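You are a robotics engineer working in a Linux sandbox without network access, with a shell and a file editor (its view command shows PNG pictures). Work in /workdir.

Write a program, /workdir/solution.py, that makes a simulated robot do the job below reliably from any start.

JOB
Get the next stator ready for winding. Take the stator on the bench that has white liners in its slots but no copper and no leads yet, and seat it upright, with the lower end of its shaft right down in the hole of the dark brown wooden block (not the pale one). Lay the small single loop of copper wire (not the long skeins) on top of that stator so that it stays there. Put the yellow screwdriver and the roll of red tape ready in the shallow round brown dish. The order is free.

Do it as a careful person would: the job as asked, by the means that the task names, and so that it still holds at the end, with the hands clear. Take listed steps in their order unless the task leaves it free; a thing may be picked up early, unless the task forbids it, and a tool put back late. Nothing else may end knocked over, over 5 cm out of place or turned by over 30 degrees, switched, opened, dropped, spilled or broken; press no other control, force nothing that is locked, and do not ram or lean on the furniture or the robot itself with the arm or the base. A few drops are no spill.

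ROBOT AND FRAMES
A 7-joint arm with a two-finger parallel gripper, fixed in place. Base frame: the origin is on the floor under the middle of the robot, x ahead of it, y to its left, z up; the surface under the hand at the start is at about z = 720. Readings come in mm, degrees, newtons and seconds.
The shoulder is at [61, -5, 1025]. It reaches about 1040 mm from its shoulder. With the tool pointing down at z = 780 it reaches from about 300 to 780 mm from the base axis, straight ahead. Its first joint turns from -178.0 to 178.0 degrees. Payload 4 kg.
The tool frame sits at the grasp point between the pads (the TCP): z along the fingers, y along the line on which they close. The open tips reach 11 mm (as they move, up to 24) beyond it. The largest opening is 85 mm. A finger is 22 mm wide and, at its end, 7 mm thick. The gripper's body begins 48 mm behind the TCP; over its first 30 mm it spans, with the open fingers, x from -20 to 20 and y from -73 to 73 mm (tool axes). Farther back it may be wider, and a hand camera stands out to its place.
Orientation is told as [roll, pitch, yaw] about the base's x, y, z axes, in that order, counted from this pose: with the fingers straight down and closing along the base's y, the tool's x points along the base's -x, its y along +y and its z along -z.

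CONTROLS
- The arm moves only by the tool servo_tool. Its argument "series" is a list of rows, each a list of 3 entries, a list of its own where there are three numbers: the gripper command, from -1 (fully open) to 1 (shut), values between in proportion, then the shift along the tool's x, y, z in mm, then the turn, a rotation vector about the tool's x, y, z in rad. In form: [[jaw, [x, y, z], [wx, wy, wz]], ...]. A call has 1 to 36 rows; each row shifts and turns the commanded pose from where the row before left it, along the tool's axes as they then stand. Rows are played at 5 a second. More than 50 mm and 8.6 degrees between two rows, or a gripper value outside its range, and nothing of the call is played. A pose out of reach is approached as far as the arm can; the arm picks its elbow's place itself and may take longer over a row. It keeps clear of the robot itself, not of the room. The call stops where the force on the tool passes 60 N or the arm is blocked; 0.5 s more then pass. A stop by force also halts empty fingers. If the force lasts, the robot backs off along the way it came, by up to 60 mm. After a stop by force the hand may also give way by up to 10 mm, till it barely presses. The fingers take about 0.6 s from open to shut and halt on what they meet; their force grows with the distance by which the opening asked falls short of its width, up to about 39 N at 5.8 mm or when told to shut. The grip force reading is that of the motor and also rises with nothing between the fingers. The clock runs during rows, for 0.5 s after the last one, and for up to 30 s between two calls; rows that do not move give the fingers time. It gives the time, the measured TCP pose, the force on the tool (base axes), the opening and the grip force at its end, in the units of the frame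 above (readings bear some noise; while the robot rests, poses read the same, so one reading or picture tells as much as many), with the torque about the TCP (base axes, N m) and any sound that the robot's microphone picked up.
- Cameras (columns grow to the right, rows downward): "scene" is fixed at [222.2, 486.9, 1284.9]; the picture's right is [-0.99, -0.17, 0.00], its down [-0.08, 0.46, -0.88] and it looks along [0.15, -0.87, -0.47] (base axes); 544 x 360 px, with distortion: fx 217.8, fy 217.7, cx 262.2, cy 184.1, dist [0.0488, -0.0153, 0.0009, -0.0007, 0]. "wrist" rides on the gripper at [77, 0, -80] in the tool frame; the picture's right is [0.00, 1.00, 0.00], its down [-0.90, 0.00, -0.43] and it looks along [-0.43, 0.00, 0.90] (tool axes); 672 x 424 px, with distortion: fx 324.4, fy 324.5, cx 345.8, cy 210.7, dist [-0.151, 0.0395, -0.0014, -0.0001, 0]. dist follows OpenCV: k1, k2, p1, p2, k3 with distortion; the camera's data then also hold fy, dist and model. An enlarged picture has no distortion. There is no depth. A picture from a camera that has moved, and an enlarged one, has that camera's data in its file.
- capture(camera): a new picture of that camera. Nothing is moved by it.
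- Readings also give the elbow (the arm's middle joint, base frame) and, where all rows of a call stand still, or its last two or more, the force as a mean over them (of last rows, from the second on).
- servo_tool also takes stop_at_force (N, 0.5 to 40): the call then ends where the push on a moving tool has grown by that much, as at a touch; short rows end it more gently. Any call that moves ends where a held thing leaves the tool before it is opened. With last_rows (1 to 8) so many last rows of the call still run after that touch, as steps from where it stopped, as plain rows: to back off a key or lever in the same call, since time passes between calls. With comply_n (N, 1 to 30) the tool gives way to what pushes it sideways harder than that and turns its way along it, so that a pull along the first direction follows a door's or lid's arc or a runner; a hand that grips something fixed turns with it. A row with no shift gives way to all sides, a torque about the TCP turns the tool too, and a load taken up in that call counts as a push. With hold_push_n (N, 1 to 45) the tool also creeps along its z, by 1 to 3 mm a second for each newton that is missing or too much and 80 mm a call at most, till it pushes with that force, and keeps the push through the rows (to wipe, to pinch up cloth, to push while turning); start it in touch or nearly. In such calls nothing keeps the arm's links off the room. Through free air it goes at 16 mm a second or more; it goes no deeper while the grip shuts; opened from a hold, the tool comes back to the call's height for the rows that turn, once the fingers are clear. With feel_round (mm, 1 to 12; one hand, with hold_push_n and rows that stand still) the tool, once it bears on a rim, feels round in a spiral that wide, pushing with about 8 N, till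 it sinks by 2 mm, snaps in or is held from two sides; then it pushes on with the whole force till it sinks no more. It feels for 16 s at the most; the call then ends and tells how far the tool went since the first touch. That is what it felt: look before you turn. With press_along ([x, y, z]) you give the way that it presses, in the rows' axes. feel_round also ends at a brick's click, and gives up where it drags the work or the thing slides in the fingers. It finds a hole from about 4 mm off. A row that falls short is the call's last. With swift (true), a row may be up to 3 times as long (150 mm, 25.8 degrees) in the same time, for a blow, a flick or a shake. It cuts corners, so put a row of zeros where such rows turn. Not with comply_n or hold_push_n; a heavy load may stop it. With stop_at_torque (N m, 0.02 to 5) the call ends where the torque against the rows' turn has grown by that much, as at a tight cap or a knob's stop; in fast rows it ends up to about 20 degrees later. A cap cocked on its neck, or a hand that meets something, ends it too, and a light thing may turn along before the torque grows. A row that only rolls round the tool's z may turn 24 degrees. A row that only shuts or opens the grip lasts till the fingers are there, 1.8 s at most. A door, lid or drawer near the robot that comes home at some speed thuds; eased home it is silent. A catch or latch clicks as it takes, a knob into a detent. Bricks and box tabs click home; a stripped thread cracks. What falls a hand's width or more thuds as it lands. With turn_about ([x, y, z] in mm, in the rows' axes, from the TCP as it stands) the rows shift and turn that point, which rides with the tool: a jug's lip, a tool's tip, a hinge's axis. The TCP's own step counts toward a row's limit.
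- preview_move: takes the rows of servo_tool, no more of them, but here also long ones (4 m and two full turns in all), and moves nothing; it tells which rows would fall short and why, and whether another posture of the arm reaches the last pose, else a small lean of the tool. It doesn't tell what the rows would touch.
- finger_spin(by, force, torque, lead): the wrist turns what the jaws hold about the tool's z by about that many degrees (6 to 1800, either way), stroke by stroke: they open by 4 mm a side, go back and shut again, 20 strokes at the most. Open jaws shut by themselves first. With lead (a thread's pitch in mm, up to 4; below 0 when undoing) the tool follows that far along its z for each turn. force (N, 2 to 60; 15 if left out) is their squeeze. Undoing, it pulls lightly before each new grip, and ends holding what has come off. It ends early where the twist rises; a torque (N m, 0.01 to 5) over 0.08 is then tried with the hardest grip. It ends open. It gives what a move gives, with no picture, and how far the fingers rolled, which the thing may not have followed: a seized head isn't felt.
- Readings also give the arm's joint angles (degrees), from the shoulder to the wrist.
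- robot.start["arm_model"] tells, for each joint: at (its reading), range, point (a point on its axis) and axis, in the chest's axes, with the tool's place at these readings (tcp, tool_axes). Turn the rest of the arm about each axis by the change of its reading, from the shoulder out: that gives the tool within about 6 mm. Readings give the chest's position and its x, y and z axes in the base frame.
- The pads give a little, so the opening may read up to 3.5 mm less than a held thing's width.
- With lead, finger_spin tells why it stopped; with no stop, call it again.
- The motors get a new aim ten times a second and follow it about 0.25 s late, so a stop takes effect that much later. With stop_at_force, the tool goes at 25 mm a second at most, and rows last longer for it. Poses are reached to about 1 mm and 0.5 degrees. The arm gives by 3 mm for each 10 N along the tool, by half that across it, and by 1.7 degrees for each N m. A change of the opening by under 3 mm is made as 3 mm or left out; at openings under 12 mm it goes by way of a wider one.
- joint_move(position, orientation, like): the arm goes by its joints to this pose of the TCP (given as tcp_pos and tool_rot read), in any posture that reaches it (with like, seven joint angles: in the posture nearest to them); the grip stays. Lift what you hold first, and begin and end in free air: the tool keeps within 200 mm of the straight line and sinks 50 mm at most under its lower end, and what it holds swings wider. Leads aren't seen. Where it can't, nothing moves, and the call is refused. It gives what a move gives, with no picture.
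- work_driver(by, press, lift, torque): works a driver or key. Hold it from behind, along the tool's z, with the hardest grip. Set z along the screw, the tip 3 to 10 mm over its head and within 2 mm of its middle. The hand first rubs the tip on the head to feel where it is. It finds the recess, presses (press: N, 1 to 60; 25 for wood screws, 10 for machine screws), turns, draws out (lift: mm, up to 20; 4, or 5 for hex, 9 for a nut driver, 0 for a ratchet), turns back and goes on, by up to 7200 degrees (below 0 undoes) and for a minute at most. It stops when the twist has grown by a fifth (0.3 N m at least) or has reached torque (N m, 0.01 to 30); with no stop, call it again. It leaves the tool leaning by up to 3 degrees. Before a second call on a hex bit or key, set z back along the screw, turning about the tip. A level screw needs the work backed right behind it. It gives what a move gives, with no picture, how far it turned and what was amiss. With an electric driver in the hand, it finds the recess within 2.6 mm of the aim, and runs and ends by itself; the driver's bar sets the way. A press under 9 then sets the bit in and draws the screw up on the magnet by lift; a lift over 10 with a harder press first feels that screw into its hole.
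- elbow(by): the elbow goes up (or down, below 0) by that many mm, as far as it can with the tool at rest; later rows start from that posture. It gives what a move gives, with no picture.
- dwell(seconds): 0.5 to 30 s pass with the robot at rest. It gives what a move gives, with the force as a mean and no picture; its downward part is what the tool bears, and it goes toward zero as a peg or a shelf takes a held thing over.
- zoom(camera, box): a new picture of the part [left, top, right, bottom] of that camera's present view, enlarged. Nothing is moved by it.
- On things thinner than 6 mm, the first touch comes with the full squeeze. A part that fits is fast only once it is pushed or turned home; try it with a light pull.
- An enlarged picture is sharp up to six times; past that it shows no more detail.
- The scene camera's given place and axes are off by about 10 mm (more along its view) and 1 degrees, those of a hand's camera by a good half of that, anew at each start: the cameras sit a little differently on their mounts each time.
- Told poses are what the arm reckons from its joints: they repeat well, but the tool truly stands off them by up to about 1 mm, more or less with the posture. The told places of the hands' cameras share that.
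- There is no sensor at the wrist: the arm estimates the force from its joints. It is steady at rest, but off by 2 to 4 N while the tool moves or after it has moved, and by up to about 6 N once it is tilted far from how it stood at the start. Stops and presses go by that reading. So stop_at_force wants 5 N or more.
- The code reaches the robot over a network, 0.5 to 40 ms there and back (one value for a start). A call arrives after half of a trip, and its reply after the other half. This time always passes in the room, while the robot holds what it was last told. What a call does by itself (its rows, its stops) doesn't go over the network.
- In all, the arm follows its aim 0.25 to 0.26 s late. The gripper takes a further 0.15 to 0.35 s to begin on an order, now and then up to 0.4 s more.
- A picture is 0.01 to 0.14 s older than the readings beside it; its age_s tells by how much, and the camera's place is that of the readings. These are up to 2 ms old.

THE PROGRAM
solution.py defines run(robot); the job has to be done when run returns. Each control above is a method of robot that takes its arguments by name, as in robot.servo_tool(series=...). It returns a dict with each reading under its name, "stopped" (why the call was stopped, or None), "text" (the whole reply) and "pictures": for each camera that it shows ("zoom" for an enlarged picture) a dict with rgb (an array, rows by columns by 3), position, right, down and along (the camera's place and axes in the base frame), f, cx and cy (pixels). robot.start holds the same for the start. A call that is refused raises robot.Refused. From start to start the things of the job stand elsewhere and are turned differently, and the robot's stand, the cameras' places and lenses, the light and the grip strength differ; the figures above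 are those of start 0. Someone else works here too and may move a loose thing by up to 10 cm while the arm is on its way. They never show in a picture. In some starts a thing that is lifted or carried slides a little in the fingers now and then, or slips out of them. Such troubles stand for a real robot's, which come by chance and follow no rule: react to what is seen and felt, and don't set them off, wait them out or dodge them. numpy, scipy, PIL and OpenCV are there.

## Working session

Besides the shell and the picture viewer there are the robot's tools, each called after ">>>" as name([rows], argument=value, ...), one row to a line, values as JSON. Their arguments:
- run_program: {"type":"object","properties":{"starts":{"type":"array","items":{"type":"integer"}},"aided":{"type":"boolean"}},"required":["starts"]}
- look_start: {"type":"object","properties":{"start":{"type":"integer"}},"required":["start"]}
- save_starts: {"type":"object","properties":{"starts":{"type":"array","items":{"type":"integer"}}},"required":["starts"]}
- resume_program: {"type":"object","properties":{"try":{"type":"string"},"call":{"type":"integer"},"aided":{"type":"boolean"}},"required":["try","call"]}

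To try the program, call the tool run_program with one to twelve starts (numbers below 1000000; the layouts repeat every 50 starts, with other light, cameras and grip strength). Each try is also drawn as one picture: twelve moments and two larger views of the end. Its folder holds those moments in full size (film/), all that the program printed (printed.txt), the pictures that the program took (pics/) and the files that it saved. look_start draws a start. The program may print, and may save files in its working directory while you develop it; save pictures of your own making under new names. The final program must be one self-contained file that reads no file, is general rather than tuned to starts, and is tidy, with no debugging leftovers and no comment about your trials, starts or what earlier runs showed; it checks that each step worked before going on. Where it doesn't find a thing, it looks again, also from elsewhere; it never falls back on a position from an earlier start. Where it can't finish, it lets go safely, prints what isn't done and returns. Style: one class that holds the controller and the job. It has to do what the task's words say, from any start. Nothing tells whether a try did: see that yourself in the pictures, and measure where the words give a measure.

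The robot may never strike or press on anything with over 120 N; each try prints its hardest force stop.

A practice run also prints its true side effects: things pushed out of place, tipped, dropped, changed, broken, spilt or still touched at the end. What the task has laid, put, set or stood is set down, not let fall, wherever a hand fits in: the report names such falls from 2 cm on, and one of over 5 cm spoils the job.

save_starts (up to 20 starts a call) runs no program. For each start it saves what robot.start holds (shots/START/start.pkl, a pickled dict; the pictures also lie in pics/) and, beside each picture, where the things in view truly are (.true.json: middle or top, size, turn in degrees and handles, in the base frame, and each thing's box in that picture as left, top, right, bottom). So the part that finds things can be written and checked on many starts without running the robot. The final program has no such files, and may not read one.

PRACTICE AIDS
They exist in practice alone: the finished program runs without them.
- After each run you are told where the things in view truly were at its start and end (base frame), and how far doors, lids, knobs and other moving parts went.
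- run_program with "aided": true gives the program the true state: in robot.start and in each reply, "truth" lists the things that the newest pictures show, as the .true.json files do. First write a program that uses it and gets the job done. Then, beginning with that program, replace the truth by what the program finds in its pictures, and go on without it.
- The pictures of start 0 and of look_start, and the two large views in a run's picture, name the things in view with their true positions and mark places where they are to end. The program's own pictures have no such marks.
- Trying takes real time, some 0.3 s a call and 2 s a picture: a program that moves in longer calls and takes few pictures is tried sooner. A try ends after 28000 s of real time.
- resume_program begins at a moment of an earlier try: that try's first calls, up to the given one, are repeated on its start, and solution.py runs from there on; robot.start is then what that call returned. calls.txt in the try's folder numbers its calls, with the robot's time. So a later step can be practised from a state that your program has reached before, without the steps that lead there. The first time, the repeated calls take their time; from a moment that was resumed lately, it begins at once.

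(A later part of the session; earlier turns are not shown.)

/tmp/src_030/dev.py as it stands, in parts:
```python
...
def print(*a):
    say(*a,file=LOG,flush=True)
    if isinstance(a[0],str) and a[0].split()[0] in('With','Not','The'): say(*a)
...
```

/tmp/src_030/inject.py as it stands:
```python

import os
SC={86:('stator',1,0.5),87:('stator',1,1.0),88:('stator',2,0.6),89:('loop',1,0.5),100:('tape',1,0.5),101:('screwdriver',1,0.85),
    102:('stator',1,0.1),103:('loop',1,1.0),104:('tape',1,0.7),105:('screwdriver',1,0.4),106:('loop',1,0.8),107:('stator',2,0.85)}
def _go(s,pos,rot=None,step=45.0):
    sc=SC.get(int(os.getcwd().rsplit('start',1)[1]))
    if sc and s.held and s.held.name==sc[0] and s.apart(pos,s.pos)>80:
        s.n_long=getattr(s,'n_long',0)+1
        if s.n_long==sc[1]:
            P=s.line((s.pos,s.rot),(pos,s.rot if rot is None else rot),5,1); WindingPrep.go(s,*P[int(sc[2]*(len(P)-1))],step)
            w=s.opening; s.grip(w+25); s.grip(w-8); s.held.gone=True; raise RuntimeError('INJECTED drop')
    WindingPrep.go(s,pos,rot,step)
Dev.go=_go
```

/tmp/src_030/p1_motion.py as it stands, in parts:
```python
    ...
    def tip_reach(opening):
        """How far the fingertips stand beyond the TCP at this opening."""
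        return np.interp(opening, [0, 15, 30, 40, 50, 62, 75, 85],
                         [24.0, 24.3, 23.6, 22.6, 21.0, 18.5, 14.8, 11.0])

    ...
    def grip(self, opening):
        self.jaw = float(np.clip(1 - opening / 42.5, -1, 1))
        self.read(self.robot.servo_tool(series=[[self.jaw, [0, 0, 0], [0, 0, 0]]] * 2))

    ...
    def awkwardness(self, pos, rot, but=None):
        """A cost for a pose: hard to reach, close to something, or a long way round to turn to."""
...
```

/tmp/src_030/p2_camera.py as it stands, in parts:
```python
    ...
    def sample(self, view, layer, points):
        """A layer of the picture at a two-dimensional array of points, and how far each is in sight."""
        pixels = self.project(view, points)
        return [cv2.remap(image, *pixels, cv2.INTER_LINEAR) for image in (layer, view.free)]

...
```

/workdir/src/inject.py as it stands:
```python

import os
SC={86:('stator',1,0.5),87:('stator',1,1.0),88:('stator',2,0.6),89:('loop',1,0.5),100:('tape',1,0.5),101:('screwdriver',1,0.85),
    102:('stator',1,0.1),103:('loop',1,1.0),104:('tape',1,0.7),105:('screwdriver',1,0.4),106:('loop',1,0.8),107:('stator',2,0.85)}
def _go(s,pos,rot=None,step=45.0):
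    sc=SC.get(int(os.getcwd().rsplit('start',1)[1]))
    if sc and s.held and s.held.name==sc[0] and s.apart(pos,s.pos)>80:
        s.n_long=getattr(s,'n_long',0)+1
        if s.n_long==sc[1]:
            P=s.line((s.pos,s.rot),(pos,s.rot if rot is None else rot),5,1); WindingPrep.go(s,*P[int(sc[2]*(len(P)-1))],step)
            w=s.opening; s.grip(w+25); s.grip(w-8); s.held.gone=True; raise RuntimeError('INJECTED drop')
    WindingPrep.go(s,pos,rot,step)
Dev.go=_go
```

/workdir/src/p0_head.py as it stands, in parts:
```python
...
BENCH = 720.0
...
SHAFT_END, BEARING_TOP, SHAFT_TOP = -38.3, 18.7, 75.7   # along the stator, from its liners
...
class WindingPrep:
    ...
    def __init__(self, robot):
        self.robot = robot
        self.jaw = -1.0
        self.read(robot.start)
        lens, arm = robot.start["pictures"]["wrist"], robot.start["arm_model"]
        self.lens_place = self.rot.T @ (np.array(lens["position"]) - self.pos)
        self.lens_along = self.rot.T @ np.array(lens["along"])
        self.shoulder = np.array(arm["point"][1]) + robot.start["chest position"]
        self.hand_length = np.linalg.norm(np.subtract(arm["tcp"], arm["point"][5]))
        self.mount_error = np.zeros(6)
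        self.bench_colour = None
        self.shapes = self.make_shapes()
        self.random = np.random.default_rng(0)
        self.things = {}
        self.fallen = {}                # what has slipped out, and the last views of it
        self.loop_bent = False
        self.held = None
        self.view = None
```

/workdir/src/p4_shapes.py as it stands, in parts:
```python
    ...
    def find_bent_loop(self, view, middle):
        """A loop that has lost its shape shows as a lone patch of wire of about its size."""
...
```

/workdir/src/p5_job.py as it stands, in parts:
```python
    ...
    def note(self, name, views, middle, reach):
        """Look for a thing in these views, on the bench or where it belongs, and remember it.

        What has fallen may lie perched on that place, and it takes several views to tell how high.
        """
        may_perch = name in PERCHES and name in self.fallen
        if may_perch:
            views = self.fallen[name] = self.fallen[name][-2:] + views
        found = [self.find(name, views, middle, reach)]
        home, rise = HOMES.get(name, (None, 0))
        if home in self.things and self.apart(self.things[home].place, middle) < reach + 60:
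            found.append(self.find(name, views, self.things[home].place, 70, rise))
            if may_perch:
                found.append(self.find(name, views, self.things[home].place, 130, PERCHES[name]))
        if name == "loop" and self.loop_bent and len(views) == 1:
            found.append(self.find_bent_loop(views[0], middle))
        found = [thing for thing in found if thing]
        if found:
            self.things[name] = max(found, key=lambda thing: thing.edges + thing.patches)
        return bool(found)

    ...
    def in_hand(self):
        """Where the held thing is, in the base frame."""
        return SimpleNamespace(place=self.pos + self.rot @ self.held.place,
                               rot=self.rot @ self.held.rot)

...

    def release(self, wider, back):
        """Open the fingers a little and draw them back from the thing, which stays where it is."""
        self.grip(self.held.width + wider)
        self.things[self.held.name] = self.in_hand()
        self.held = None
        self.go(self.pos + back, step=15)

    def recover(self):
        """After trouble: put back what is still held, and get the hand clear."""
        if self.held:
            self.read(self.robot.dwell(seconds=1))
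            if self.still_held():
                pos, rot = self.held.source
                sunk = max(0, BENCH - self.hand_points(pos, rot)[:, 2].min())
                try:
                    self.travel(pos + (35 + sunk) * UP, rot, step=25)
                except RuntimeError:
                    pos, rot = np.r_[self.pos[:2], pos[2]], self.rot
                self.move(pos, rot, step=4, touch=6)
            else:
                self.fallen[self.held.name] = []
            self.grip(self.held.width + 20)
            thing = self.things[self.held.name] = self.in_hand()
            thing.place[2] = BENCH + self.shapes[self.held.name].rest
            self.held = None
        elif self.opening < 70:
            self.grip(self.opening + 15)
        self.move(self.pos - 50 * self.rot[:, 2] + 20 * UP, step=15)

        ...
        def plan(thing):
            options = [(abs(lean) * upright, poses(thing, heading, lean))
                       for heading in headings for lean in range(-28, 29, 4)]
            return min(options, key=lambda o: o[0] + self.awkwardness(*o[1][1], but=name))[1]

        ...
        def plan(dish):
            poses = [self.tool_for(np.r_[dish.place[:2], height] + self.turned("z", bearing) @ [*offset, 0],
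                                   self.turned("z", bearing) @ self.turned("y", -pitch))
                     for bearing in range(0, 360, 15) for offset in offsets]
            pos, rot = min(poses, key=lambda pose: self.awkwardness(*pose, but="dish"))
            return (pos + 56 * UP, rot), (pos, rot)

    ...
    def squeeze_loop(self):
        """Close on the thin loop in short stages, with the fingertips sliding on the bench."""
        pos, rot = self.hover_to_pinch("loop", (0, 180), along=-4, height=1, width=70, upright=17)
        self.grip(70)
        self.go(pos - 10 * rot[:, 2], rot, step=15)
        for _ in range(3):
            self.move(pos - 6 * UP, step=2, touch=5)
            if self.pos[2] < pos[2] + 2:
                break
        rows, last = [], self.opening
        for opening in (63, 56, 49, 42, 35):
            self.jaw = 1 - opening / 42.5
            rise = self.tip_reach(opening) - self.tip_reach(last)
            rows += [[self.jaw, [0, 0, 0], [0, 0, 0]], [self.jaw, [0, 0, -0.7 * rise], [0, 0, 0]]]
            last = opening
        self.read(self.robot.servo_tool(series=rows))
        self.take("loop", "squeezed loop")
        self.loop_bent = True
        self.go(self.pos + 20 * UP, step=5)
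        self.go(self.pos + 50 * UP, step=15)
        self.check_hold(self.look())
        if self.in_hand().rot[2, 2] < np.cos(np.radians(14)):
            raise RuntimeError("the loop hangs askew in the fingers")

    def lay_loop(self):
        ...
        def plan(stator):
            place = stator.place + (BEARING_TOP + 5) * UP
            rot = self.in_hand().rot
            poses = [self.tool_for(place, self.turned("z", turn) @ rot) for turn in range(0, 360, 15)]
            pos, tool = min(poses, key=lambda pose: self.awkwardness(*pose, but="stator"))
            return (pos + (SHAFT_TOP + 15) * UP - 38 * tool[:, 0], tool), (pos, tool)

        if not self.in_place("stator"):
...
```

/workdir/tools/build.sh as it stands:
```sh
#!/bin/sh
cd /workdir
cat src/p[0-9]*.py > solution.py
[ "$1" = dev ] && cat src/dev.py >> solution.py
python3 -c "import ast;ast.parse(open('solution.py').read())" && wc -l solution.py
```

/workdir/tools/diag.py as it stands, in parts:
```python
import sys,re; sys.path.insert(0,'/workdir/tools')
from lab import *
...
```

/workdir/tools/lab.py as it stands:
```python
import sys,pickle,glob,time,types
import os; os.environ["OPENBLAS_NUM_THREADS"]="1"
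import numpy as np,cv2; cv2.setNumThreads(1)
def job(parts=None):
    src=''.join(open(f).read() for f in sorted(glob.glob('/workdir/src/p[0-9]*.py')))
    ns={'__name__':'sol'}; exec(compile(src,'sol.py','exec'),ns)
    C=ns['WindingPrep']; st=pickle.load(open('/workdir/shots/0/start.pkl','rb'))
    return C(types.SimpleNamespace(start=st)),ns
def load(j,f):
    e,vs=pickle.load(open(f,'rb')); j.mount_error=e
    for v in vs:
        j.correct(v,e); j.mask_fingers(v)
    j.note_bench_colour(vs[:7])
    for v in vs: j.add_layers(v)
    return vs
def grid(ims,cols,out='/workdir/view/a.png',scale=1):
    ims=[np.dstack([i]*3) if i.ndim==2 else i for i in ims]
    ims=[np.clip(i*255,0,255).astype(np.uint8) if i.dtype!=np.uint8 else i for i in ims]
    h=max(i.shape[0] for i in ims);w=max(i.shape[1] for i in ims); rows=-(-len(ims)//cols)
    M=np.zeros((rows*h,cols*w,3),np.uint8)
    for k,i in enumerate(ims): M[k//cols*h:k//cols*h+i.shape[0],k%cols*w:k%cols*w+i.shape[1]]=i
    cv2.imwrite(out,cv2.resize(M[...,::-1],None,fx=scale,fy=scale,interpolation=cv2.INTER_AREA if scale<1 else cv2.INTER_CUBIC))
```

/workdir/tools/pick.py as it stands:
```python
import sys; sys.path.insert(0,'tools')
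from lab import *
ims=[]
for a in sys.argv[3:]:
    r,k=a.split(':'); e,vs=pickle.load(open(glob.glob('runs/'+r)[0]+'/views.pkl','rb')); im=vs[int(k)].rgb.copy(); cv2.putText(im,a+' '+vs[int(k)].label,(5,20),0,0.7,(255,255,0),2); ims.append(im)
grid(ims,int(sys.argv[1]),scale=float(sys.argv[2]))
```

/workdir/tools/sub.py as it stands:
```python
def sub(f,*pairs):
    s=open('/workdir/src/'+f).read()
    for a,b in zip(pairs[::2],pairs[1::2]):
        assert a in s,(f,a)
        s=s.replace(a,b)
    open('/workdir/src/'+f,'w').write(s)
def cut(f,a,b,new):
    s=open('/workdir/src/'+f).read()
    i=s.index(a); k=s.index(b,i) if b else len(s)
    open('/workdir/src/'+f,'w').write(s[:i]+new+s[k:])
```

```bash
cd /workdir; tools/build.sh dev; cat src/inject.py >> solution.py
```

```text
1134 solution.py
```

>>> run_program(starts=[89,102,104,105,106,107], aided=true)

```text
start 89: the program ran to its end; ended at 299 s after 158 calls; force stops 0; side effects: none; picture: runs/033_start89/film.png
truly, at the start (base frame, mm): taped screwdriver middle [706.0, -168.0, 729.0], turned 21.0 degrees; ceiling fan cover middle [320.0, -144.0, 740.0], turned 21.0 degrees; insulating tape middle [489.0, -590.0, 729.0], turned 86.0 degrees; lined stator middle [909.0, 33.0, 776.0], turned -81.0 degrees; dark varnishing stand bore top [430.0, 80.0, 744.0], turned -90.0 degrees; small copper coil middle [714.0, -34.0, 723.0]; dark varnishing stand middle [430.0, 80.0, 742.0], turned -90.0 degrees
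truly, at the end (base frame, mm): taped screwdriver middle [308.0, -118.0, 751.0], turned 77.0 degrees; ceiling fan cover middle [320.0, -144.0, 740.0], turned 21.0 degrees; insulating tape middle [360.0, -132.0, 733.0], turned 145.0 degrees; lined stator middle [431.0, 79.0, 802.0], turned 39.0 degrees; small copper coil middle [436.0, 85.0, 791.0]; stator bearing middle [431.0, 79.0, 799.0], turned to 0.1 degrees (shut 0.0, open 360.0); dark varnishing stand middle [430.0, 80.0, 742.0], turned -90.0 degrees; tool drawer middle [410.0, -101.0, 586.0], slid to 0.0 (shut 0.0, open 320.0); woven sack middle [758.0, -93.0, 721.0], its own corners [[538.0, 192.0, 721.0], [558.0, -378.0, 722.0], [982.0, -397.0, 721.0], [995.0, 215.0, 721.0]], 100% lying open
truly, parts that move: pliers handle turns from 0 (shut) to 32 (open) degrees: -0 at the start, -0 to -0 on the way, 0 at the end; stator bearing turns from 0 (shut) to 360 (open) degrees: 0 at the start, 0 to 0.1 on the way, 0.1 at the end; tape drawer slides from 0 (shut) to 320 (open) mm: 0 at the start, 0 to 0 on the way, 0 at the end; tool drawer slides from 0 (shut) to 320 (open) mm: 0 at the start, 0 to 0 on the way, 0 at the end
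With the tape: the fingers missed the tape.
With the loop: INJECTED drop.
The job is done.

start 102: the program ran to its end; ended at 293 s after 146 calls; force stops 0; side effects: none; picture: runs/033_start102/film.png
truly, at the start (base frame, mm): taped screwdriver middle [706.0, -168.0, 729.0], turned 21.0 degrees; ceiling fan cover middle [376.0, -131.0, 740.0], turned -166.0 degrees; insulating tape middle [382.0, -394.0, 729.0], turned 147.0 degrees; lined stator middle [909.0, 33.0, 776.0], turned -81.0 degrees; dark varnishing stand bore top [430.0, 80.0, 744.0], turned -90.0 degrees; small copper coil middle [714.0, -34.0, 723.0]; dark varnishing stand middle [430.0, 80.0, 742.0], turned -90.0 degrees
truly, at the end (base frame, mm): taped screwdriver middle [404.0, -136.0, 751.0], turned 30.0 degrees; ceiling fan cover middle [375.0, -131.0, 740.0], turned -166.0 degrees; insulating tape middle [387.0, -88.0, 736.0], turned 146.0 degrees; lined stator middle [429.0, 81.0, 802.0], turned -23.0 degrees; small copper coil middle [428.0, 83.0, 794.0]; stator bearing middle [429.0, 81.0, 799.0], turned to -0.1 degrees (shut 0.0, open 360.0); dark varnishing stand middle [430.0, 80.0, 742.0], turned -90.0 degrees; tool drawer middle [410.0, -101.0, 586.0], slid to 0.0 (shut 0.0, open 320.0); woven sack middle [757.0, -94.0, 721.0], its own corners [[540.0, 195.0, 721.0], [558.0, -381.0, 722.0], [982.0, -398.0, 721.0], [995.0, 216.0, 721.0]], 100% lying open; flowered oilcloth middle [761.0, -107.0, 720.0], its own corners [[550.0, 186.0, 720.0], [566.0, -407.0, 720.0], [978.0, -413.0, 720.0], [985.0, 194.0, 720.0]], 100% lying open
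truly, parts that move: pliers handle turns from 0 (shut) to 32 (open) degrees: -0 at the start, -0 to -0 on the way, 0 at the end; stator bearing turns from 0 (shut) to 360 (open) degrees: 0 at the start, -0.1 to 0.1 on the way, -0.1 at the end; tape drawer slides from 0 (shut) to 320 (open) mm: 0 at the start, 0 to 0 on the way, 0 at the end; tool drawer slides from 0 (shut) to 320 (open) mm: 0 at the start, 0 to 0 on the way, 0 at the end
With the stator: INJECTED drop.
The job is done.

start 104: the program ran to its end; ended at 583 s after 321 calls; force stops 0; side effects: insulating tape was let fall 4 cm into its place; picture: runs/033_start104/film.png
truly, at the start (base frame, mm): taped screwdriver middle [706.0, -118.0, 729.0], turned 21.0 degrees; ceiling fan cover middle [376.0, -291.0, 740.0], turned 164.0 degrees; insulating tape middle [591.0, -457.0, 729.0], turned -62.0 degrees; lined stator middle [909.0, 84.0, 776.0], turned -81.0 degrees; dark varnishing stand bore top [430.0, 130.0, 744.0], turned -90.0 degrees; small copper coil middle [714.0, 17.0, 723.0]; dark varnishing stand middle [430.0, 130.0, 742.0], turned -90.0 degrees; stator lead middle [831.0, 15.0, 810.0]
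truly, at the end (base frame, mm): taped screwdriver middle [397.0, -271.0, 751.0], turned 15.0 degrees; ceiling fan cover middle [376.0, -291.0, 740.0], turned 164.0 degrees; insulating tape middle [439.0, -299.0, 755.0], turned -75.0 degrees; lined stator middle [431.0, 130.0, 802.0], turned 41.0 degrees; small copper coil middle [433.0, 132.0, 794.0]; stator bearing middle [431.0, 130.0, 799.0], turned to 0.1 degrees (shut 0.0, open 360.0); dark varnishing stand middle [430.0, 130.0, 742.0], turned -90.0 degrees; tool drawer middle [410.0, -51.0, 586.0], slid to 0.0 (shut 0.0, open 320.0); woven sack middle [757.0, -43.0, 721.0], its own corners [[541.0, 246.0, 721.0], [558.0, -330.0, 722.0], [982.0, -348.0, 721.0], [995.0, 266.0, 721.0]], 100% lying open; flowered oilcloth middle [762.0, -57.0, 720.0], its own corners [[550.0, 235.0, 720.0], [566.0, -357.0, 720.0], [978.0, -363.0, 720.0], [985.0, 244.0, 720.0]], 100% lying open
truly, parts that move: pliers handle turns from 0 (shut) to 32 (open) degrees: -0 at the start, -0 to -0 on the way, 0 at the end; stator bearing turns from 0 (shut) to 360 (open) degrees: 0 at the start, 0 to 0.1 on the way, 0.1 at the end; tape drawer slides from 0 (shut) to 320 (open) mm: 0 at the start, 0 to 0 on the way, 0 at the end; tool drawer slides from 0 (shut) to 320 (open) mm: 0 at the start, 0 to 0 on the way, 0 at the end
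With the tape: INJECTED drop.
With the tape: the tape is not to be found.
With the tape: the tape is not to be found.
With the tape: the tape is not to be found.
With the tape: the tape is not to be found.
With the tape: the tape is not to be found.
With the tape: the tape is not to be found.
With the tape: the tape is not to be found.
With the tape: the tape is not to be found.
With the tape: the tape is not to be found.
Not done: tape.

start 105: the program ran to its end; ended at 360 s after 184 calls; force stops 0; side effects: none; picture: runs/033_start105/film.png
truly, at the start (base frame, mm): taped screwdriver middle [706.0, -168.0, 729.0], turned 21.0 degrees; ceiling fan cover middle [354.0, -138.0, 740.0], turned -54.0 degrees; insulating tape middle [306.0, -490.0, 729.0], turned -170.0 degrees; lined stator middle [909.0, 33.0, 776.0], turned -81.0 degrees; dark varnishing stand bore top [430.0, 80.0, 744.0], turned -90.0 degrees; small copper coil middle [714.0, -34.0, 723.0]; dark varnishing stand middle [430.0, 80.0, 742.0], turned -90.0 degrees; stator lead middle [827.0, -63.0, 825.0]; pliers handle middle [756.0, -221.0, 730.0], turned to -0.0 degrees (shut 0.0, open 32.0); woven sack middle [757.0, -93.0, 721.0], its own corners [[537.0, 196.0, 721.0], [558.0, -381.0, 722.0], [982.0, -398.0, 721.0], [995.0, 216.0, 721.0]], 100% lying open; stator lead middle [831.0, -36.0, 810.0]; flowered oilcloth middle [761.0, -107.0, 720.0], its own corners [[549.0, 186.0, 720.0], [566.0, -407.0, 720.0], [978.0, -413.0, 720.0], [985.0, 194.0, 720.0]], 100% lying open; stator lead middle [837.0, -31.0, 808.0]; half-wound stator middle [820.0, -68.0, 778.0], turned -91.0 degrees; pliers middle [775.0, -236.0, 730.0], turned 38.0 degrees; pipe drift middle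 [842.0, -219.0, 729.0], turned -9.0 degrees
truly, at the end (base frame, mm): taped screwdriver middle [327.0, -132.0, 751.0], turned -169.0 degrees; ceiling fan cover middle [354.0, -138.0, 740.0], turned -54.0 degrees; insulating tape middle [342.0, -183.0, 737.0], turned -170.0 degrees; lined stator middle [431.0, 81.0, 802.0], turned 38.0 degrees; small copper coil middle [426.0, 83.0, 795.0]; stator bearing middle [431.0, 81.0, 799.0], turned to 0.4 degrees (shut 0.0, open 360.0); dark varnishing stand middle [430.0, 80.0, 742.0], turned -90.0 degrees; tool drawer middle [410.0, -101.0, 586.0], slid to 0.0 (shut 0.0, open 320.0); woven sack middle [758.0, -94.0, 721.0], its own corners [[542.0, 195.0, 721.0], [558.0, -380.0, 722.0], [982.0, -398.0, 721.0], [995.0, 216.0, 721.0]], 100% lying open; flowered oilcloth middle [762.0, -107.0, 720.0], its own corners [[551.0, 184.0, 720.0], [566.0, -407.0, 720.0], [978.0, -413.0, 720.0], [985.0, 194.0, 720.0]], 100% lying open
truly, parts that move: pliers handle turns from 0 (shut) to 32 (open) degrees: -0 at the start, -0 to -0 on the way, 0 at the end; stator bearing turns from 0 (shut) to 360 (open) degrees: 0 at the start, -1.8 to 0.4 on the way, 0.4 at the end; tape drawer slides from 0 (shut) to 320 (open) mm: 0 at the start, 0 to 0 on the way, 0 at the end; tool drawer slides from 0 (shut) to 320 (open) mm: 0 at the start, 0 to 0 on the way, 0 at the end
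With the screwdriver: INJECTED drop.
With the loop: stopped in row 5: the held thing left the tool; the commanded pose is now the measured one.
With the loop: the loop doesn't go down over the shaft.
The job is done.

start 106: the program ran to its end; ended at 793 s after 367 calls; force stops 0; side effects: none; picture: runs/033_start106/film.png
truly, at the start (base frame, mm): taped screwdriver middle [706.0, -68.0, 729.0], turned 21.0 degrees; ceiling fan cover middle [331.0, -61.0, 740.0], turned -35.0 degrees; insulating tape middle [402.0, -509.0, 729.0], turned 69.0 degrees; lined stator middle [909.0, 133.0, 776.0], turned -81.0 degrees; dark varnishing stand bore top [430.0, 180.0, 744.0], turned -90.0 degrees; small copper coil middle [714.0, 66.0, 723.0]; dark varnishing stand middle [430.0, 180.0, 742.0], turned -90.0 degrees; stator lead middle [827.0, 37.0, 825.0]; stator lead middle [831.0, 64.0, 810.0]; stator lead middle [837.0, 69.0, 808.0]; woven sack middle [757.0, 7.0, 721.0], its own corners [[537.0, 296.0, 721.0], [558.0, -281.0, 722.0], [982.0, -298.0, 721.0], [995.0, 316.0, 721.0]], 100% lying open; flowered oilcloth middle [761.0, -7.0, 720.0], its own corners [[549.0, 286.0, 720.0], [566.0, -307.0, 720.0], [978.0, -313.0, 720.0], [985.0, 294.0, 720.0]], 100% lying open; half-wound stator middle [820.0, 32.0, 778.0], turned -91.0 degrees; pliers handle middle [756.0, -121.0, 730.0], turned to -0.0 degrees (shut 0.0, open 32.0); tool drawer middle [410.0, -1.0, 586.0], slid to 0.0 (shut 0.0, open 320.0)
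truly, at the end (base frame, mm): taped screwdriver middle [314.0, -39.0, 751.0], turned 92.0 degrees; ceiling fan cover middle [331.0, -61.0, 740.0], turned -35.0 degrees; insulating tape middle [365.0, -29.0, 736.0], turned 64.0 degrees; lined stator middle [432.0, 180.0, 802.0], turned 44.0 degrees; small copper coil middle [524.0, 135.0, 724.0]; thin copper skein middle [835.0, -224.0, 728.0]; thick copper skein middle [852.0, -231.0, 725.0]; thick copper skein middle [834.0, -206.0, 724.0]; thin copper skein middle [872.0, -232.0, 725.0]; pin punch middle [842.0, -194.0, 725.0], turned -105.0 degrees; pliers middle [775.0, -136.0, 730.0], turned 38.0 degrees; packing plate middle [881.0, -224.0, 723.0], turned -94.0 degrees; pliers handle middle [756.0, -121.0, 730.0], turned to 0.0 degrees (shut 0.0, open 32.0); long screwdriver middle [750.0, -643.0, 730.0], turned -90.0 degrees; pipe drift middle [842.0, -119.0, 729.0], turned -9.0 degrees; stator lead middle [827.0, 37.0, 825.0]
truly, parts that move: pliers handle turns from 0 (shut) to 32 (open) degrees: -0 at the start, -0 to -0 on the way, 0 at the end; tool drawer slides from 0 (shut) to 320 (open) mm: 0 at the start, 0 to 0 on the way, 0 at the end; stator bearing turns from 0 (shut) to 360 (open) degrees: 0 at the start, 0 to 0 on the way, -0 at the end; tape drawer slides from 0 (shut) to 320 (open) mm: 0 at the start, 0 to 0 on the way, 0 at the end
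With the tape: the fingers missed the tape.
With the tape: stopped in row 7: the held thing left the tool; the commanded pose is now the measured one.
With the tape: stopped in row 4: the held thing left the tool; the commanded pose is now the measured one.
With the loop: INJECTED drop.
With the loop: the loop is not to be found.
With the loop: the loop is not to be found.
With the loop: the loop is not to be found.
With the loop: a place was out of reach.
With the loop: a place was out of reach.
With the loop: a place was out of reach.
With the loop: the loop is not to be found.
With the loop: the loop is not to be found.
With the loop: the loop is not to be found.
Not done: loop.

start 107: the program ran to its end; ended at 312 s after 146 calls; force stops 0; side effects: none; picture: runs/033_start107/film.png
truly, at the start (base frame, mm): taped screwdriver middle [706.0, -168.0, 729.0], turned 21.0 degrees; ceiling fan cover middle [312.0, -223.0, 740.0], turned -127.0 degrees; insulating tape middle [439.0, -572.0, 729.0], turned 22.0 degrees; lined stator middle [909.0, 34.0, 776.0], turned -81.0 degrees; dark varnishing stand bore top [430.0, 80.0, 744.0], turned -90.0 degrees; small copper coil middle [714.0, -33.0, 723.0]
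truly, at the end (base frame, mm): taped screwdriver middle [339.0, -230.0, 751.0], turned 11.0 degrees; ceiling fan cover middle [312.0, -223.0, 740.0], turned -127.0 degrees; insulating tape middle [324.0, -179.0, 736.0], turned 20.0 degrees; lined stator middle [430.0, 80.0, 802.0], turned 39.0 degrees; small copper coil middle [431.0, 82.0, 794.0]; stator bearing middle [430.0, 80.0, 799.0], turned to 0.1 degrees (shut 0.0, open 360.0); dark varnishing stand middle [430.0, 80.0, 742.0], turned -90.0 degrees; tool drawer middle [410.0, -101.0, 586.0], slid to 0.0 (shut 0.0, open 320.0); woven sack middle [757.0, -93.0, 721.0], its own corners [[540.0, 195.0, 721.0], [558.0, -380.0, 722.0], [982.0, -398.0, 721.0], [995.0, 216.0, 721.0]], 100% lying open; stator lead middle [831.0, -35.0, 810.0]; stator lead middle [837.0, -31.0, 808.0]; flowered oilcloth middle [761.0, -107.0, 720.0], its own corners [[550.0, 186.0, 720.0], [566.0, -407.0, 720.0], [978.0, -413.0, 720.0], [985.0, 194.0, 720.0]], 100% lying open
truly, parts that move: pliers handle turns from 0 (shut) to 32 (open) degrees: -0 at the start, -0 to -0 on the way, 0 at the end; stator bearing turns from 0 (shut) to 360 (open) degrees: 0 at the start, 0 to 0.1 on the way, 0.1 at the end; tape drawer slides from 0 (shut) to 320 (open) mm: 0 at the start, 0 to 0 on the way, 0 at the end; parts drawer slides from 0 (shut) to 320 (open) mm: 0 at the start, 0 to 0 on the way, 0 at the end; tool drawer slides from 0 (shut) to 320 (open) mm: 0 at the start, 0 to 0 on the way, 0 at the end
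With the stator: INJECTED drop.
The job is done.
```

```bash
cd /workdir; grep -v 'truth \(thi\|stator bear\|pli\|pin\|pack\|woven\|flow\)' runs/033_start105/log.txt | grep -B14 -A62 'loop: stopped' | cut -c1-175; grep -A8 'tape: INJECTED' runs/033_start104/log.txt | grep 'LOOK\|truth'
```

```text
  #104 servo t=200 [430.   74.8 952.8] [   0.   16. -100.] op 85.2 F [-0.4 -0.7  0.4] q [-53  36 -79 110  27  55  46] 
      truth lined stator [431.0, 81.0, 802.0] 38.0 0
  #105 LOOK 21 overlook
NOTE stator (array([431.8,  81. , 784.7]), 'yaw -14 tilt 0.2 p0.87 e0.60')
CONFIRM stator True 
  #106 servo t=204 [429.9  74.7 952.7] [   0.   16. -100.] op 85.2 F [-0.4 -0.7  0.4] q [-53  36 -79 110  27  55  46] 
  #107 servo t=208 [712.  -35.3 801.8] [-0.  0.  4.] op 85.2 F [-1.1  0.5  0.3] q [-23  76 -71  51  66  85 159] 
  #108 LOOK 22 hover
NOTE loop (array([715.4, -33.8, 724. ]), 'yaw 3 tilt 0.0 p0.84 e0.73')
  #109 servo t=210 [711.9 -35.3 802.4] [-0.  0.  4.] op 70.0 F [-1.6  0.  -0.2] q [-23  76 -71  51  67  85 159] 
  #110 servo t=211 [711.2 -33.7 747.1] [ 0. -0.  3.] op 70.0 F [0.  0.9 0.5] q [-24  79 -68  54  68  79 157] 
  #111 servo t=213 [711.9 -33.8 737.8] [ 0. -0.  3.] op 70.4 F [-0.5  0.   2.3] q [-24  80 -69  54  69  79 157] stopped in row 8: the force on the tool changed by as much as w
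  #112 servo t=217 [712.4 -34.2 744.5] [-0. -0.  3.] op 35.5 F [-0.6 -0.7  4.5] q [-24  80 -69  54  69  79 156] 
  #113 servo t=219 [711.3 -34.4 762.9] [ 0. -0.  3.] op 34.3 F [ 0.8 -0.5 -0.1] q [-24  78 -69  54  68  80 157] stopped in row 5: the held thing left the tool; the commanded p
With the loop: stopped in row 5: the held thing left the tool; the commanded pose is now the measured one.
  #114 dwell t=220 [711.3 -34.3 762.8] [ 0. -0.  3.] op 34.3 F [ 0.7 -0.5 -0.1] q [-24  78 -69  54  68  80 157] 
  #115 servo t=222 [711.3 -34.4 762.8] [ 0. -0.  3.] op 55.6 F [ 0.8 -0.6 -0.2] q [-24  78 -69  54  68  80 157] 
  #116 servo t=224 [711.  -34.3 833.1] [ 0. -0.  3.] op 55.6 F [-1.  -1.1 -0.7] q [-23  72 -70  51  64  86 159] 
  #117 servo t=225 [711.  -34.4 833.1] [ 0. -0.  3.] op 85.2 F [-1.  -1.2 -0.7] q [-23  72 -70  51  64  86 159] 
  #118 servo t=228 [436.   77.9 953.2] [ -0.  15. -40.] op 85.2 F [-0.9 -1.4  0.3] q [-40  50 -81  95  34  81  94] 
  #119 LOOK 23 overlook
NOTE stator (array([431.4,  81.4, 785.2]), 'yaw -14 tilt 0.1 p0.89 e0.64')
NOTE loop False
  #120 servo t=233 [436.2  77.9 953.1] [ -0.  16. -40.] op 85.2 F [-1.4 -1.8  0.2] q [-40  50 -81  95  34  81  94] 
  #121 servo t=236 [712.6 -39.8 891.3] [   0.   16. -100.] op 85.2 F [ 0.1 -1.9  0.2] q [-28  65 -58  48  35  80  71] 
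  #122 LOOK 24 overlook
NOTE loop (array([713.6, -33.9, 724. ]), 'yaw 178 tilt 0.0 p0.00 e0.00')
CONFIRM loop False [0.5 0.  0.2 0.  0.  0.1]
  #123 servo t=238 [712.5 -39.9 891.7] [   0.   16. -100.] op 85.2 F [-0.2 -1.8  0. ] q [-28  65 -58  48  35  80  71] 
  #124 servo t=242 [717.7 -34.  802.3] [-0.  0. -2.] op 85.2 F [-0.4  0.9  0.6] q [-21  73 -63  50  59  82 156] 
  #125 LOOK 25 hover
NOTE loop (array([709.4, -36. , 724. ]), 'yaw -168 tilt 0.0 p0.63 e0.39')
  #126 servo t=243 [717.8 -34.3 802.6] [-0.  0. -2.] op 70.4 F [-0.6  1.   0.7] q [-21  73 -63  50  59  82 156] 
  #127 servo t=245 [712.7 -35.1 747. ] [-0.  0. 12.] op 70.4 F [0.4 0.8 0.6] q [-22  77 -62  53  62  77 168] 
  #128 servo t=247 [713.9 -34.8 737.6] [-0.  0. 12.] op 70.4 F [-0.9 -1.6  1.4] q [-22  78 -61  53  62  76 168] stopped in row 8: the force on the tool changed by as much as w
  #129 servo t=251 [713.7 -35.1 744.6] [ 0. -0. 12.] op 34.9 F [-1.7  0.   3.5] q [-22  77 -61  53  62  76 168] 
  #130 servo t=252 [713.7 -35.5 762.2] [ 0. -0. 12.] op 34.0 F [ 0.1 -1.1 -1.2] q [-22  76 -62  53  61  77 168] 
  #131 servo t=254 [712.9 -35.  812.4] [ 0. -0. 12.] op 34.0 F [-0.9 -0.6 -0.9] q [-22  72 -62  51  58  82 169] 
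      truth small copper coil [713.0, -37.0, 791.0] None None
  #132 LOOK 26 squeeze_loop
HOLD loop [ 2.5 -1.4 12. ] moved [-1.9 -1.4 -8.6] turned [0.7 2.8 0.6] e0.43
  #133 servo t=257 [466.3  58.8 912.5] [ -0.   0. -33.] op 34.0 F [ 0.2 -0.5 -0.6] q [-30  36 -58 103  34  61 106] 
  #134 servo t=258 [466.9  60.6 912.1] [  0.  -0. -33.] op 34.0 F [0.1 0.6 0.3] q [-30  35 -58 104  35  61 105] 
      truth small copper coil [465.0, 60.0, 891.0] None None
  #135 LOOK 27 hover
HOLD loop [ 3.  -0.8 11.5] moved [ 0.5  0.6 -0.5] turned [-1.9  0.2  0.4] e0.45
NOTE stator (array([431.7,  80.9, 783.4]), 'yaw -14 tilt 0.1 p0.79 e0.67')
  #136 servo t=266 [434.   79.6 893.8] [  0.  -1. -33.] op 34.0 F [ 0.  -0.6  0.3] q [-28  33 -58 111  35  55 100] 
  #137 servo t=267 [434.8  80.5 880.6] [  0.  -0. -33.] op 34.0 F [ 0.3 -0.9 -0.2] q [-26  35 -56 112  37  53  98] 
  #138 servo t=271 [434.9  79.9 827.7] [ -0.  -0. -33.] op 34.3 F [-0.9 -1.8  0.9] q [-22  39 -50 115  43  46  93] stopped in row 20: the force on the tool changed by as much 
LOWER 9.1
      truth small copper coil [433.0, 79.0, 807.0] None None
  #139 LOOK 28 lay_loop
HOLD below [] e0.61 p0.34
  #140 servo t=274 [434.8  79.5 897.9] [  0.  -0. -33.] op 34.0 F [-0.7 -1.  -0.4] q [-28  33 -58 110  34  56 101] 
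With the loop: the loop doesn't go down over the shaft.
  #141 dwell t=275 [434.6  79.5 897.7] [  0.  -0. -33.] op 34.0 F [-0.6 -1.1 -0.3] q [-28  33 -58 110  34  56 101] 
  #142 servo t=278 [715.3 -33.8 862.8] [-0.  0. 12.] op 34.0 F [-1.6 -1.9  0.1] q [-19  66 -56  47  50  84 174] 
  #143 servo t=280 [713.4 -34.6 779.9] [ 0. -0. 12.] op 34.0 F [-0.1 -0.1  0.5] q [-21  72 -55  53  53  76 170] 
  #144 servo t=282 [713.7 -35.2 745.1] [ 0. -0. 12.] op 34.0 F [-1.3 -0.3  2.8] q [-21  74 -53  54  54  72 170] 
  #145 servo t=284 [713.6 -35.1 745.1] [ 0. -0. 12.] op 55.3 F [-1.  -0.3  2.3] q [-21  74 -53  54  54  72 170] 
  #146 servo t=286 [713.6 -35.8 814.9] [ 0. -0. 12.] op 55.3 F [-0.6  0.4  0.6] q [-21  69 -56  51  52  79 171] 
  #147 servo t=287 [713.6 -35.7 815. ] [ 0. -0. 12.] op 85.2 F [-0.6  0.5  0.5] q [-21  69 -56  51  52  79 171] 
  #148 servo t=289 [435.3  76.8 951.8] [  0.  16. -40.] op 85.2 F [-1.1 -1.3 -0.5] q [-35  38 -62  96  20  74 109] 
      truth small copper coil [712.0, -38.0, 725.0] None None
  #149 LOOK 29 overlook
NOTE stator (array([431.3,  80.9, 784.5]), 'yaw -14 tilt 0.1 p0.89 e0.65')
NOTE loop False
  #150 servo t=294 [435.6  77.1 952.6] [  0.  16. -40.] op 85.2 F [-0.6 -1.3 -1.2] q [-35  38 -62  95  20  74 109] 
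  #151 servo t=297 [710.7 -41.3 891.2] [  -0.   16. -100.] op 85.2 F [ 0.  -0.6  1.2] q [-24  60 -39  48  18  77  79] 
  #152 LOOK 30 overlook
NOTE loop (array([715.4, -36.4, 724. ]), 'yaw 22 tilt 0.0 p0.00 e0.00')
CONFIRM loop False [0.  0.  0.7 0.  0.  0.1]
  #153 servo t=299 [710.4 -41.4 891.5] [  -0.   15. -100.] op 85.2 F [-0.2 -0.3  1.3] q [-24  60 -39  48  18  77  79] 
  #154 servo t=307 [710.7 -38.7 874.2] [ 0.  0. 22.] op 85.2 F [ 0.1 -1.3 -0.1] q [   2   56   17   49  -15   77 -148] 
  #155 servo t=308 [711.9 -37.5 802.7] [-0. -0. 22.] op 85.2 F [-1.1 -0.3  1.3] q [   3   60   17   54  -15   68 -147] 
  #156 LOOK 31 hover
      truth insulating tape [439.0, -299.0, 755.0] -75.0 54
  #33 LOOK 8 overlook
```

```bash
cd /workdir; grep -H 'left the tool\|slipped' runs/*/printed.txt | cut -c1-130; echo; grep -H -B3 'left the tool; the commanded p' runs/0[23]*/log.txt | grep servo | cut -c6-110; ls -d runs/0* | wc -l; grep -A24 '#156 LOOK 31' runs/033_start105/log.txt | grep -v servo | cut -c1-150
```

```text
runs/013_start1/printed.txt:With the screwdriver: stopped in row 2: the held thing left the tool; the commanded pose is now the me
runs/015_start13/printed.txt:With the screwdriver: stopped in row 4: the held thing left the tool; the commanded pose is now the m
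runs/015_start13/printed.txt:With the screwdriver: stopped in row 9: the held thing left the tool; the commanded pose is now the m
runs/019_start26/printed.txt:With the loop: stopped in row 8: the held thing left the tool; the commanded pose is now the measured
runs/020_start31/printed.txt:With the screwdriver: stopped in row 4: the held thing left the tool; the commanded pose is now the m
runs/026_start73/printed.txt:With the tape: stopped in row 7: the held thing left the tool; the commanded pose is now the measured
runs/032_start89/printed.txt:With the tape: stopped in row 4: the held thing left the tool; the commanded pose is now the measured
runs/033_start105/printed.txt:With the loop: stopped in row 5: the held thing left the tool; the commanded pose is now the measure
runs/033_start106/printed.txt:With the tape: stopped in row 7: the held thing left the tool; the commanded pose is now the measure
runs/033_start106/printed.txt:With the tape: stopped in row 4: the held thing left the tool; the commanded pose is now the measure

020_start31/log.txt-  #42 servo t=74 [ 669.2 -182.9  788.5] [   0.    4. -158.] op 44.0 F [-0.4  1.1  0.8
020_start31/log.txt-  #43 servo t=77 [ 671.9 -182.6  748.4] [   0.    4. -158.] op 44.0 F [-0.4  1.3 -0.1
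020_start31/log.txt-  #44 servo t=78 [ 672.  -182.5  748.7] [   0.    4. -158.] op 18.4 F [-0.4  1.2  0.1
020_start31/log.txt:  #45 servo t=81 [ 671.4 -182.   779.2] [   0.    4. -158.] op 0.0 F [ 0.  -0.2 -2.3]
032_start89/log.txt-  #25 servo t=68 [ 489.1 -586.5  746.7] [   0.  -12. -105.] op 60.8 F [0.8 0.7 1.3] q
032_start89/log.txt-  #26 servo t=69 [ 489.2 -585.9  776.3] [   0.  -12. -105.] op 60.8 F [0.8 1.6 0.6] q
032_start89/log.txt-  #27 servo t=71 [ 489.3 -586.2  812. ] [  -0.  -12. -105.] op 60.8 F [ 0.3  0.1 -0.2
032_start89/log.txt:  #28 servo t=73 [ 426.1 -446.4  811.2] [   0.  -12. -105.] op 0.0 F [1.3 1.5 0.1] q 
033_start105/log.txt-  #110 servo t=211 [711.2 -33.7 747.1] [ 0. -0.  3.] op 70.0 F [0.  0.9 0.5] q [-24 
033_start105/log.txt-  #111 servo t=213 [711.9 -33.8 737.8] [ 0. -0.  3.] op 70.4 F [-0.5  0.   2.3] q [-
033_start105/log.txt-  #112 servo t=217 [712.4 -34.2 744.5] [-0. -0.  3.] op 35.5 F [-0.6 -0.7  4.5] q [-
033_start105/log.txt:  #113 servo t=219 [711.3 -34.4 762.9] [ 0. -0.  3.] op 34.3 F [ 0.8 -0.5 -0.1] q [-
033_start106/log.txt-  #38 servo t=86 [ 316.9 -479.3  744.9] [   0.    0. -135.] op 61.2 F [1.3 1.3 0.1] 
033_start106/log.txt-  #39 servo t=88 [ 317.2 -478.6  774.3] [   0.    0. -135.] op 61.2 F [ 0.7  1.  -1.
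033_start106/log.txt-  #40 servo t=89 [ 316.8 -478.8  810.5] [   0.    0. -135.] op 61.2 F [1.3 0.9 0.8] 
033_start106/log.txt:  #41 servo t=91 [ 342.2 -232.6  810.3] [   0.    0. -135.] op 9.9 F [1.2 0.2 0.8] q
033_start106/log.txt-  #55 servo t=106 [ 333.8 -311.6  784.7] [  -0.    0. -135.] op 84.9 F [0.8 1.2 1.3]
033_start106/log.txt-  #56 servo t=108 [ 334.5 -312.7  744.5] [  -0.    0. -135.] op 84.9 F [0.4 0.2 2.4]
033_start106/log.txt-  #57 servo t=110 [ 334.5 -312.8  744.7] [  -0.    0. -135.] op 60.5 F [0.2 0.2 2.4]
033_start106/log.txt:  #58 servo t=112 [ 334.8 -312.4  774.7] [   0.    0. -135.] op 49.7 F [0.1 0.  0.8]
124
  #156 LOOK 31 hover
NOTE loop (array([714.7, -35.4, 724. ]), 'yaw 22 tilt 0.0 p0.00 e0.00')
      truth small copper coil [713.0, -39.0, 792.0] None None
  #163 LOOK 32 squeeze_loop
HOLD loop [-3.3 -0.5 17.6] moved [-0.3 -0.5 -3. ] turned [-0.1 -4.7  4.5] e0.42
      truth small copper coil [455.0, 109.0, 897.0] None None
  #165 LOOK 33 hover
HOLD loop [-3.4 -1.1 17.3] moved [-0.1 -0.6 -0.3] turned [-1.6 -0.2  0.8] e0.37
NOTE stator (array([431.2,  80.7, 784.8]), 'yaw -14 tilt 0.4 p0.74 e0.63')
LOWER 1.3
      truth small copper coil [428.0, 77.0, 820.0] None None
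  #169 LOOK 34 lay_loop
HOLD below [] e0.56 p0.45
```

```bash
cd /workdir; grep -A14 'loop: INJECTED' runs/033_start106/log.txt | grep 'LOOK\|NOTE'; grep -B8 -m1 'loop: a place was' runs/033_start106/log.txt | cut -c1-150;  k=$(grep -A14 'loop: INJECTED' runs/033_start106/log.txt | grep -m1 LOOK | awk '{print $3}'); python3 tools/pick.py 2 0.9 033_start104:8 033_start106:$((k+1)) 033_start105:28 033_start105:30
```

```text
  #158 LOOK 30 overlook
NOTE stator (array([432. , 180.6, 785.4]), 'yaw -7 tilt 0.0 p0.88 e0.66')
NOTE loop (array([519. , 146.8, 724. ]), 'yaw 131 tilt 0.0 p0.00 e0.00')
  #162 LOOK 31 hover
      truth thick copper skein [834.0, -206.0, 724.0] None None
      truth thin copper skein [872.0, -232.0, 725.0] None None
  #269 LOOK 73 overlook
NOTE loop (array([ 943. , -433.3,  724. ]), 'yaw 90 tilt 0.0 p0.00 e0.00')
CONFIRM loop False [0.2 2.2 0.7 0.7 0.9 1.8]
  #270 servo t=544 [ 767.1 -315.2  886.4] [  -0.   30. -180.] op 85.1 F [1.5 1.3 0.1] q [-47  62 -46  56  35  46  12] 
  #271 servo t=546 [ 813.6 -348.   863.4] [  10.   20. -154.] op 85.1 F [ 2.3  0.9 -0.4] q [-30  80 -48   3  37  78  52] 
  #272 servo t=546 [ 814.3 -348.   862.8] [  10.   20. -153.] op 85.1 F [ 2.3  1.6 -0.4] q [-29  81 -48   1  37  78  53] 
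With the loop: a place was out of reach.
```

View /workdir/view/a.png

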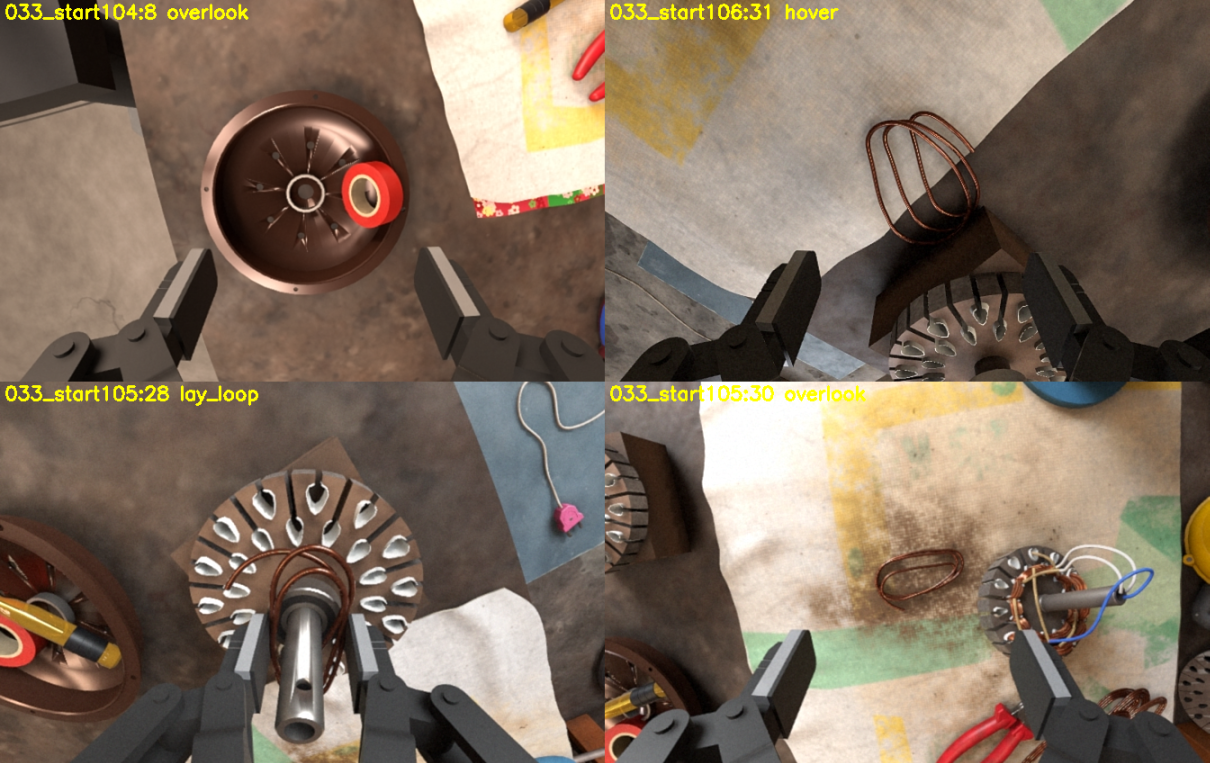

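```bash
cd /workdir; python3 - <<'E'
import sys; sys.path.insert(0,'/workdir/tools')
from sub import *
sub('p0_head.py','''        self.loop_bent = False
''','''        self.left = {}                  # where things have left the hand
''')
sub('p5_job.py','''        self.loop_bent = True
''','','''        if name == "loop" and self.loop_bent and len(views) == 1:
            found.append(self.find_bent_loop(views[0], middle))
''','''        if name == "loop" and name in self.left and len(views) == 1:
            found.append(self.find_bent_loop(views[0], self.left[name].place))
''','''    def release(self, wider, back):
        """Open the fingers a little and draw them back from the thing, which stays where it is."""
        self.grip(self.held.width + wider)
        self.things[self.held.name] = self.in_hand()
        self.held = None
''','''    def let_go(self, wider):
        """Open the fingers a little, and note where the thing is left."""
        self.grip(self.held.width + wider)
        thing = self.things[self.held.name] = self.left[self.held.name] = self.in_hand()
        self.held = None
        return thing

    def release(self, wider, back):
        """Let go and draw the fingers back from the thing, which stays where it is."""
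        self.let_go(wider)
''','''            self.grip(self.held.width + 20)
            thing = self.things[self.held.name] = self.in_hand()
            thing.place[2] = BENCH + self.shapes[self.held.name].rest
            self.held = None
''','''            rest = self.shapes[self.held.name].rest
            self.let_go(20).place[2] = BENCH + rest
''','''            pos, tool = min(poses, key=lambda pose: self.awkwardness(*pose, but="stator"))
''','''            pos, tool = min(poses, key=lambda pose: self.awkwardness(*pose, but="stator"))
            pos[2] = max(pos[2], stator.place[2] + BEARING_TOP + 1 - self.tip_reach(self.opening) * tool[2, 2])
''')
E
cat > /tmp/l11.py <<'E'
import sys; sys.path.insert(0,'/workdir/tools')
from lab import *
np.set_printoptions(precision=1,suppress=True); ims=[]
for run,ks in (('033_start106',range(30,34)),('033_start105',(24,25,30,31))):
    j,ns=job(); e,vs=pickle.load(open('runs/%s/views.pkl'%run,'rb')); pickle.dump((e,vs[:40]),open('/tmp/v.pkl','wb')); vs=load(j,'/tmp/v.pkl')
    for k in ks:
        v=vs[k]; m=np.array(v.truth['small copper coil']['centre'],float); out=[]
        grid_=j.plan(m,110,1.0,724); w,free=j.sample(v,v.layers['wire'],grid_)
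        mask=cv2.dilate((w*free>0.25).astype(np.uint8),cv2.getStructuringElement(cv2.MORPH_ELLIPSE,(9,9)))
        im=np.dstack([w*free,w*free,mask*0.6])
        for o in cv2.findContours(mask,cv2.RETR_EXTERNAL,cv2.CHAIN_APPROX_NONE)[0]:
            c,s,a=cv2.minAreaRect(o)
            if max(s)>50: out.append((np.array(c)-110,np.array(s),float(round(cv2.contourArea(o)/np.prod(s),2))))
        print(run,k,out); ims.append(im)
grid(ims,4,scale=1.1)
E
python3 /tmp/l11.py
```

```text
033_start106 30 [(array([-5.2, 12. ]), array([ 74.7, 111.7]), 0.51)]
033_start106 31 [(array([-14.3,  35. ]), array([126.4, 145.1]), 0.53)]
033_start106 32 [(array([-26.8,  25.7]), array([ 87.9, 164.1]), 0.52)]
033_start106 33 [(array([-39.1,  83.8]), array([51.4, 29.5]), 0.5), (array([-4. ,  5.8]), array([ 70.8, 106.9]), 0.75)]
033_start105 24 [(array([1.5, 2.5]), array([59., 97.]), 0.76), (array([ 94.6, -36.2]), array([58.2, 22.8]), 0.66)]
033_start105 25 [(array([2.1, 3.4]), array([100.2,  58.8]), 0.8)]
033_start105 30 [(array([3.3, 1.7]), array([95.1, 55.3]), 0.77), (array([ 95.9, -37.1]), array([64.9, 26. ]), 0.58)]
033_start105 31 [(array([2.6, 2.5]), array([95.8, 57.2]), 0.74)]
```

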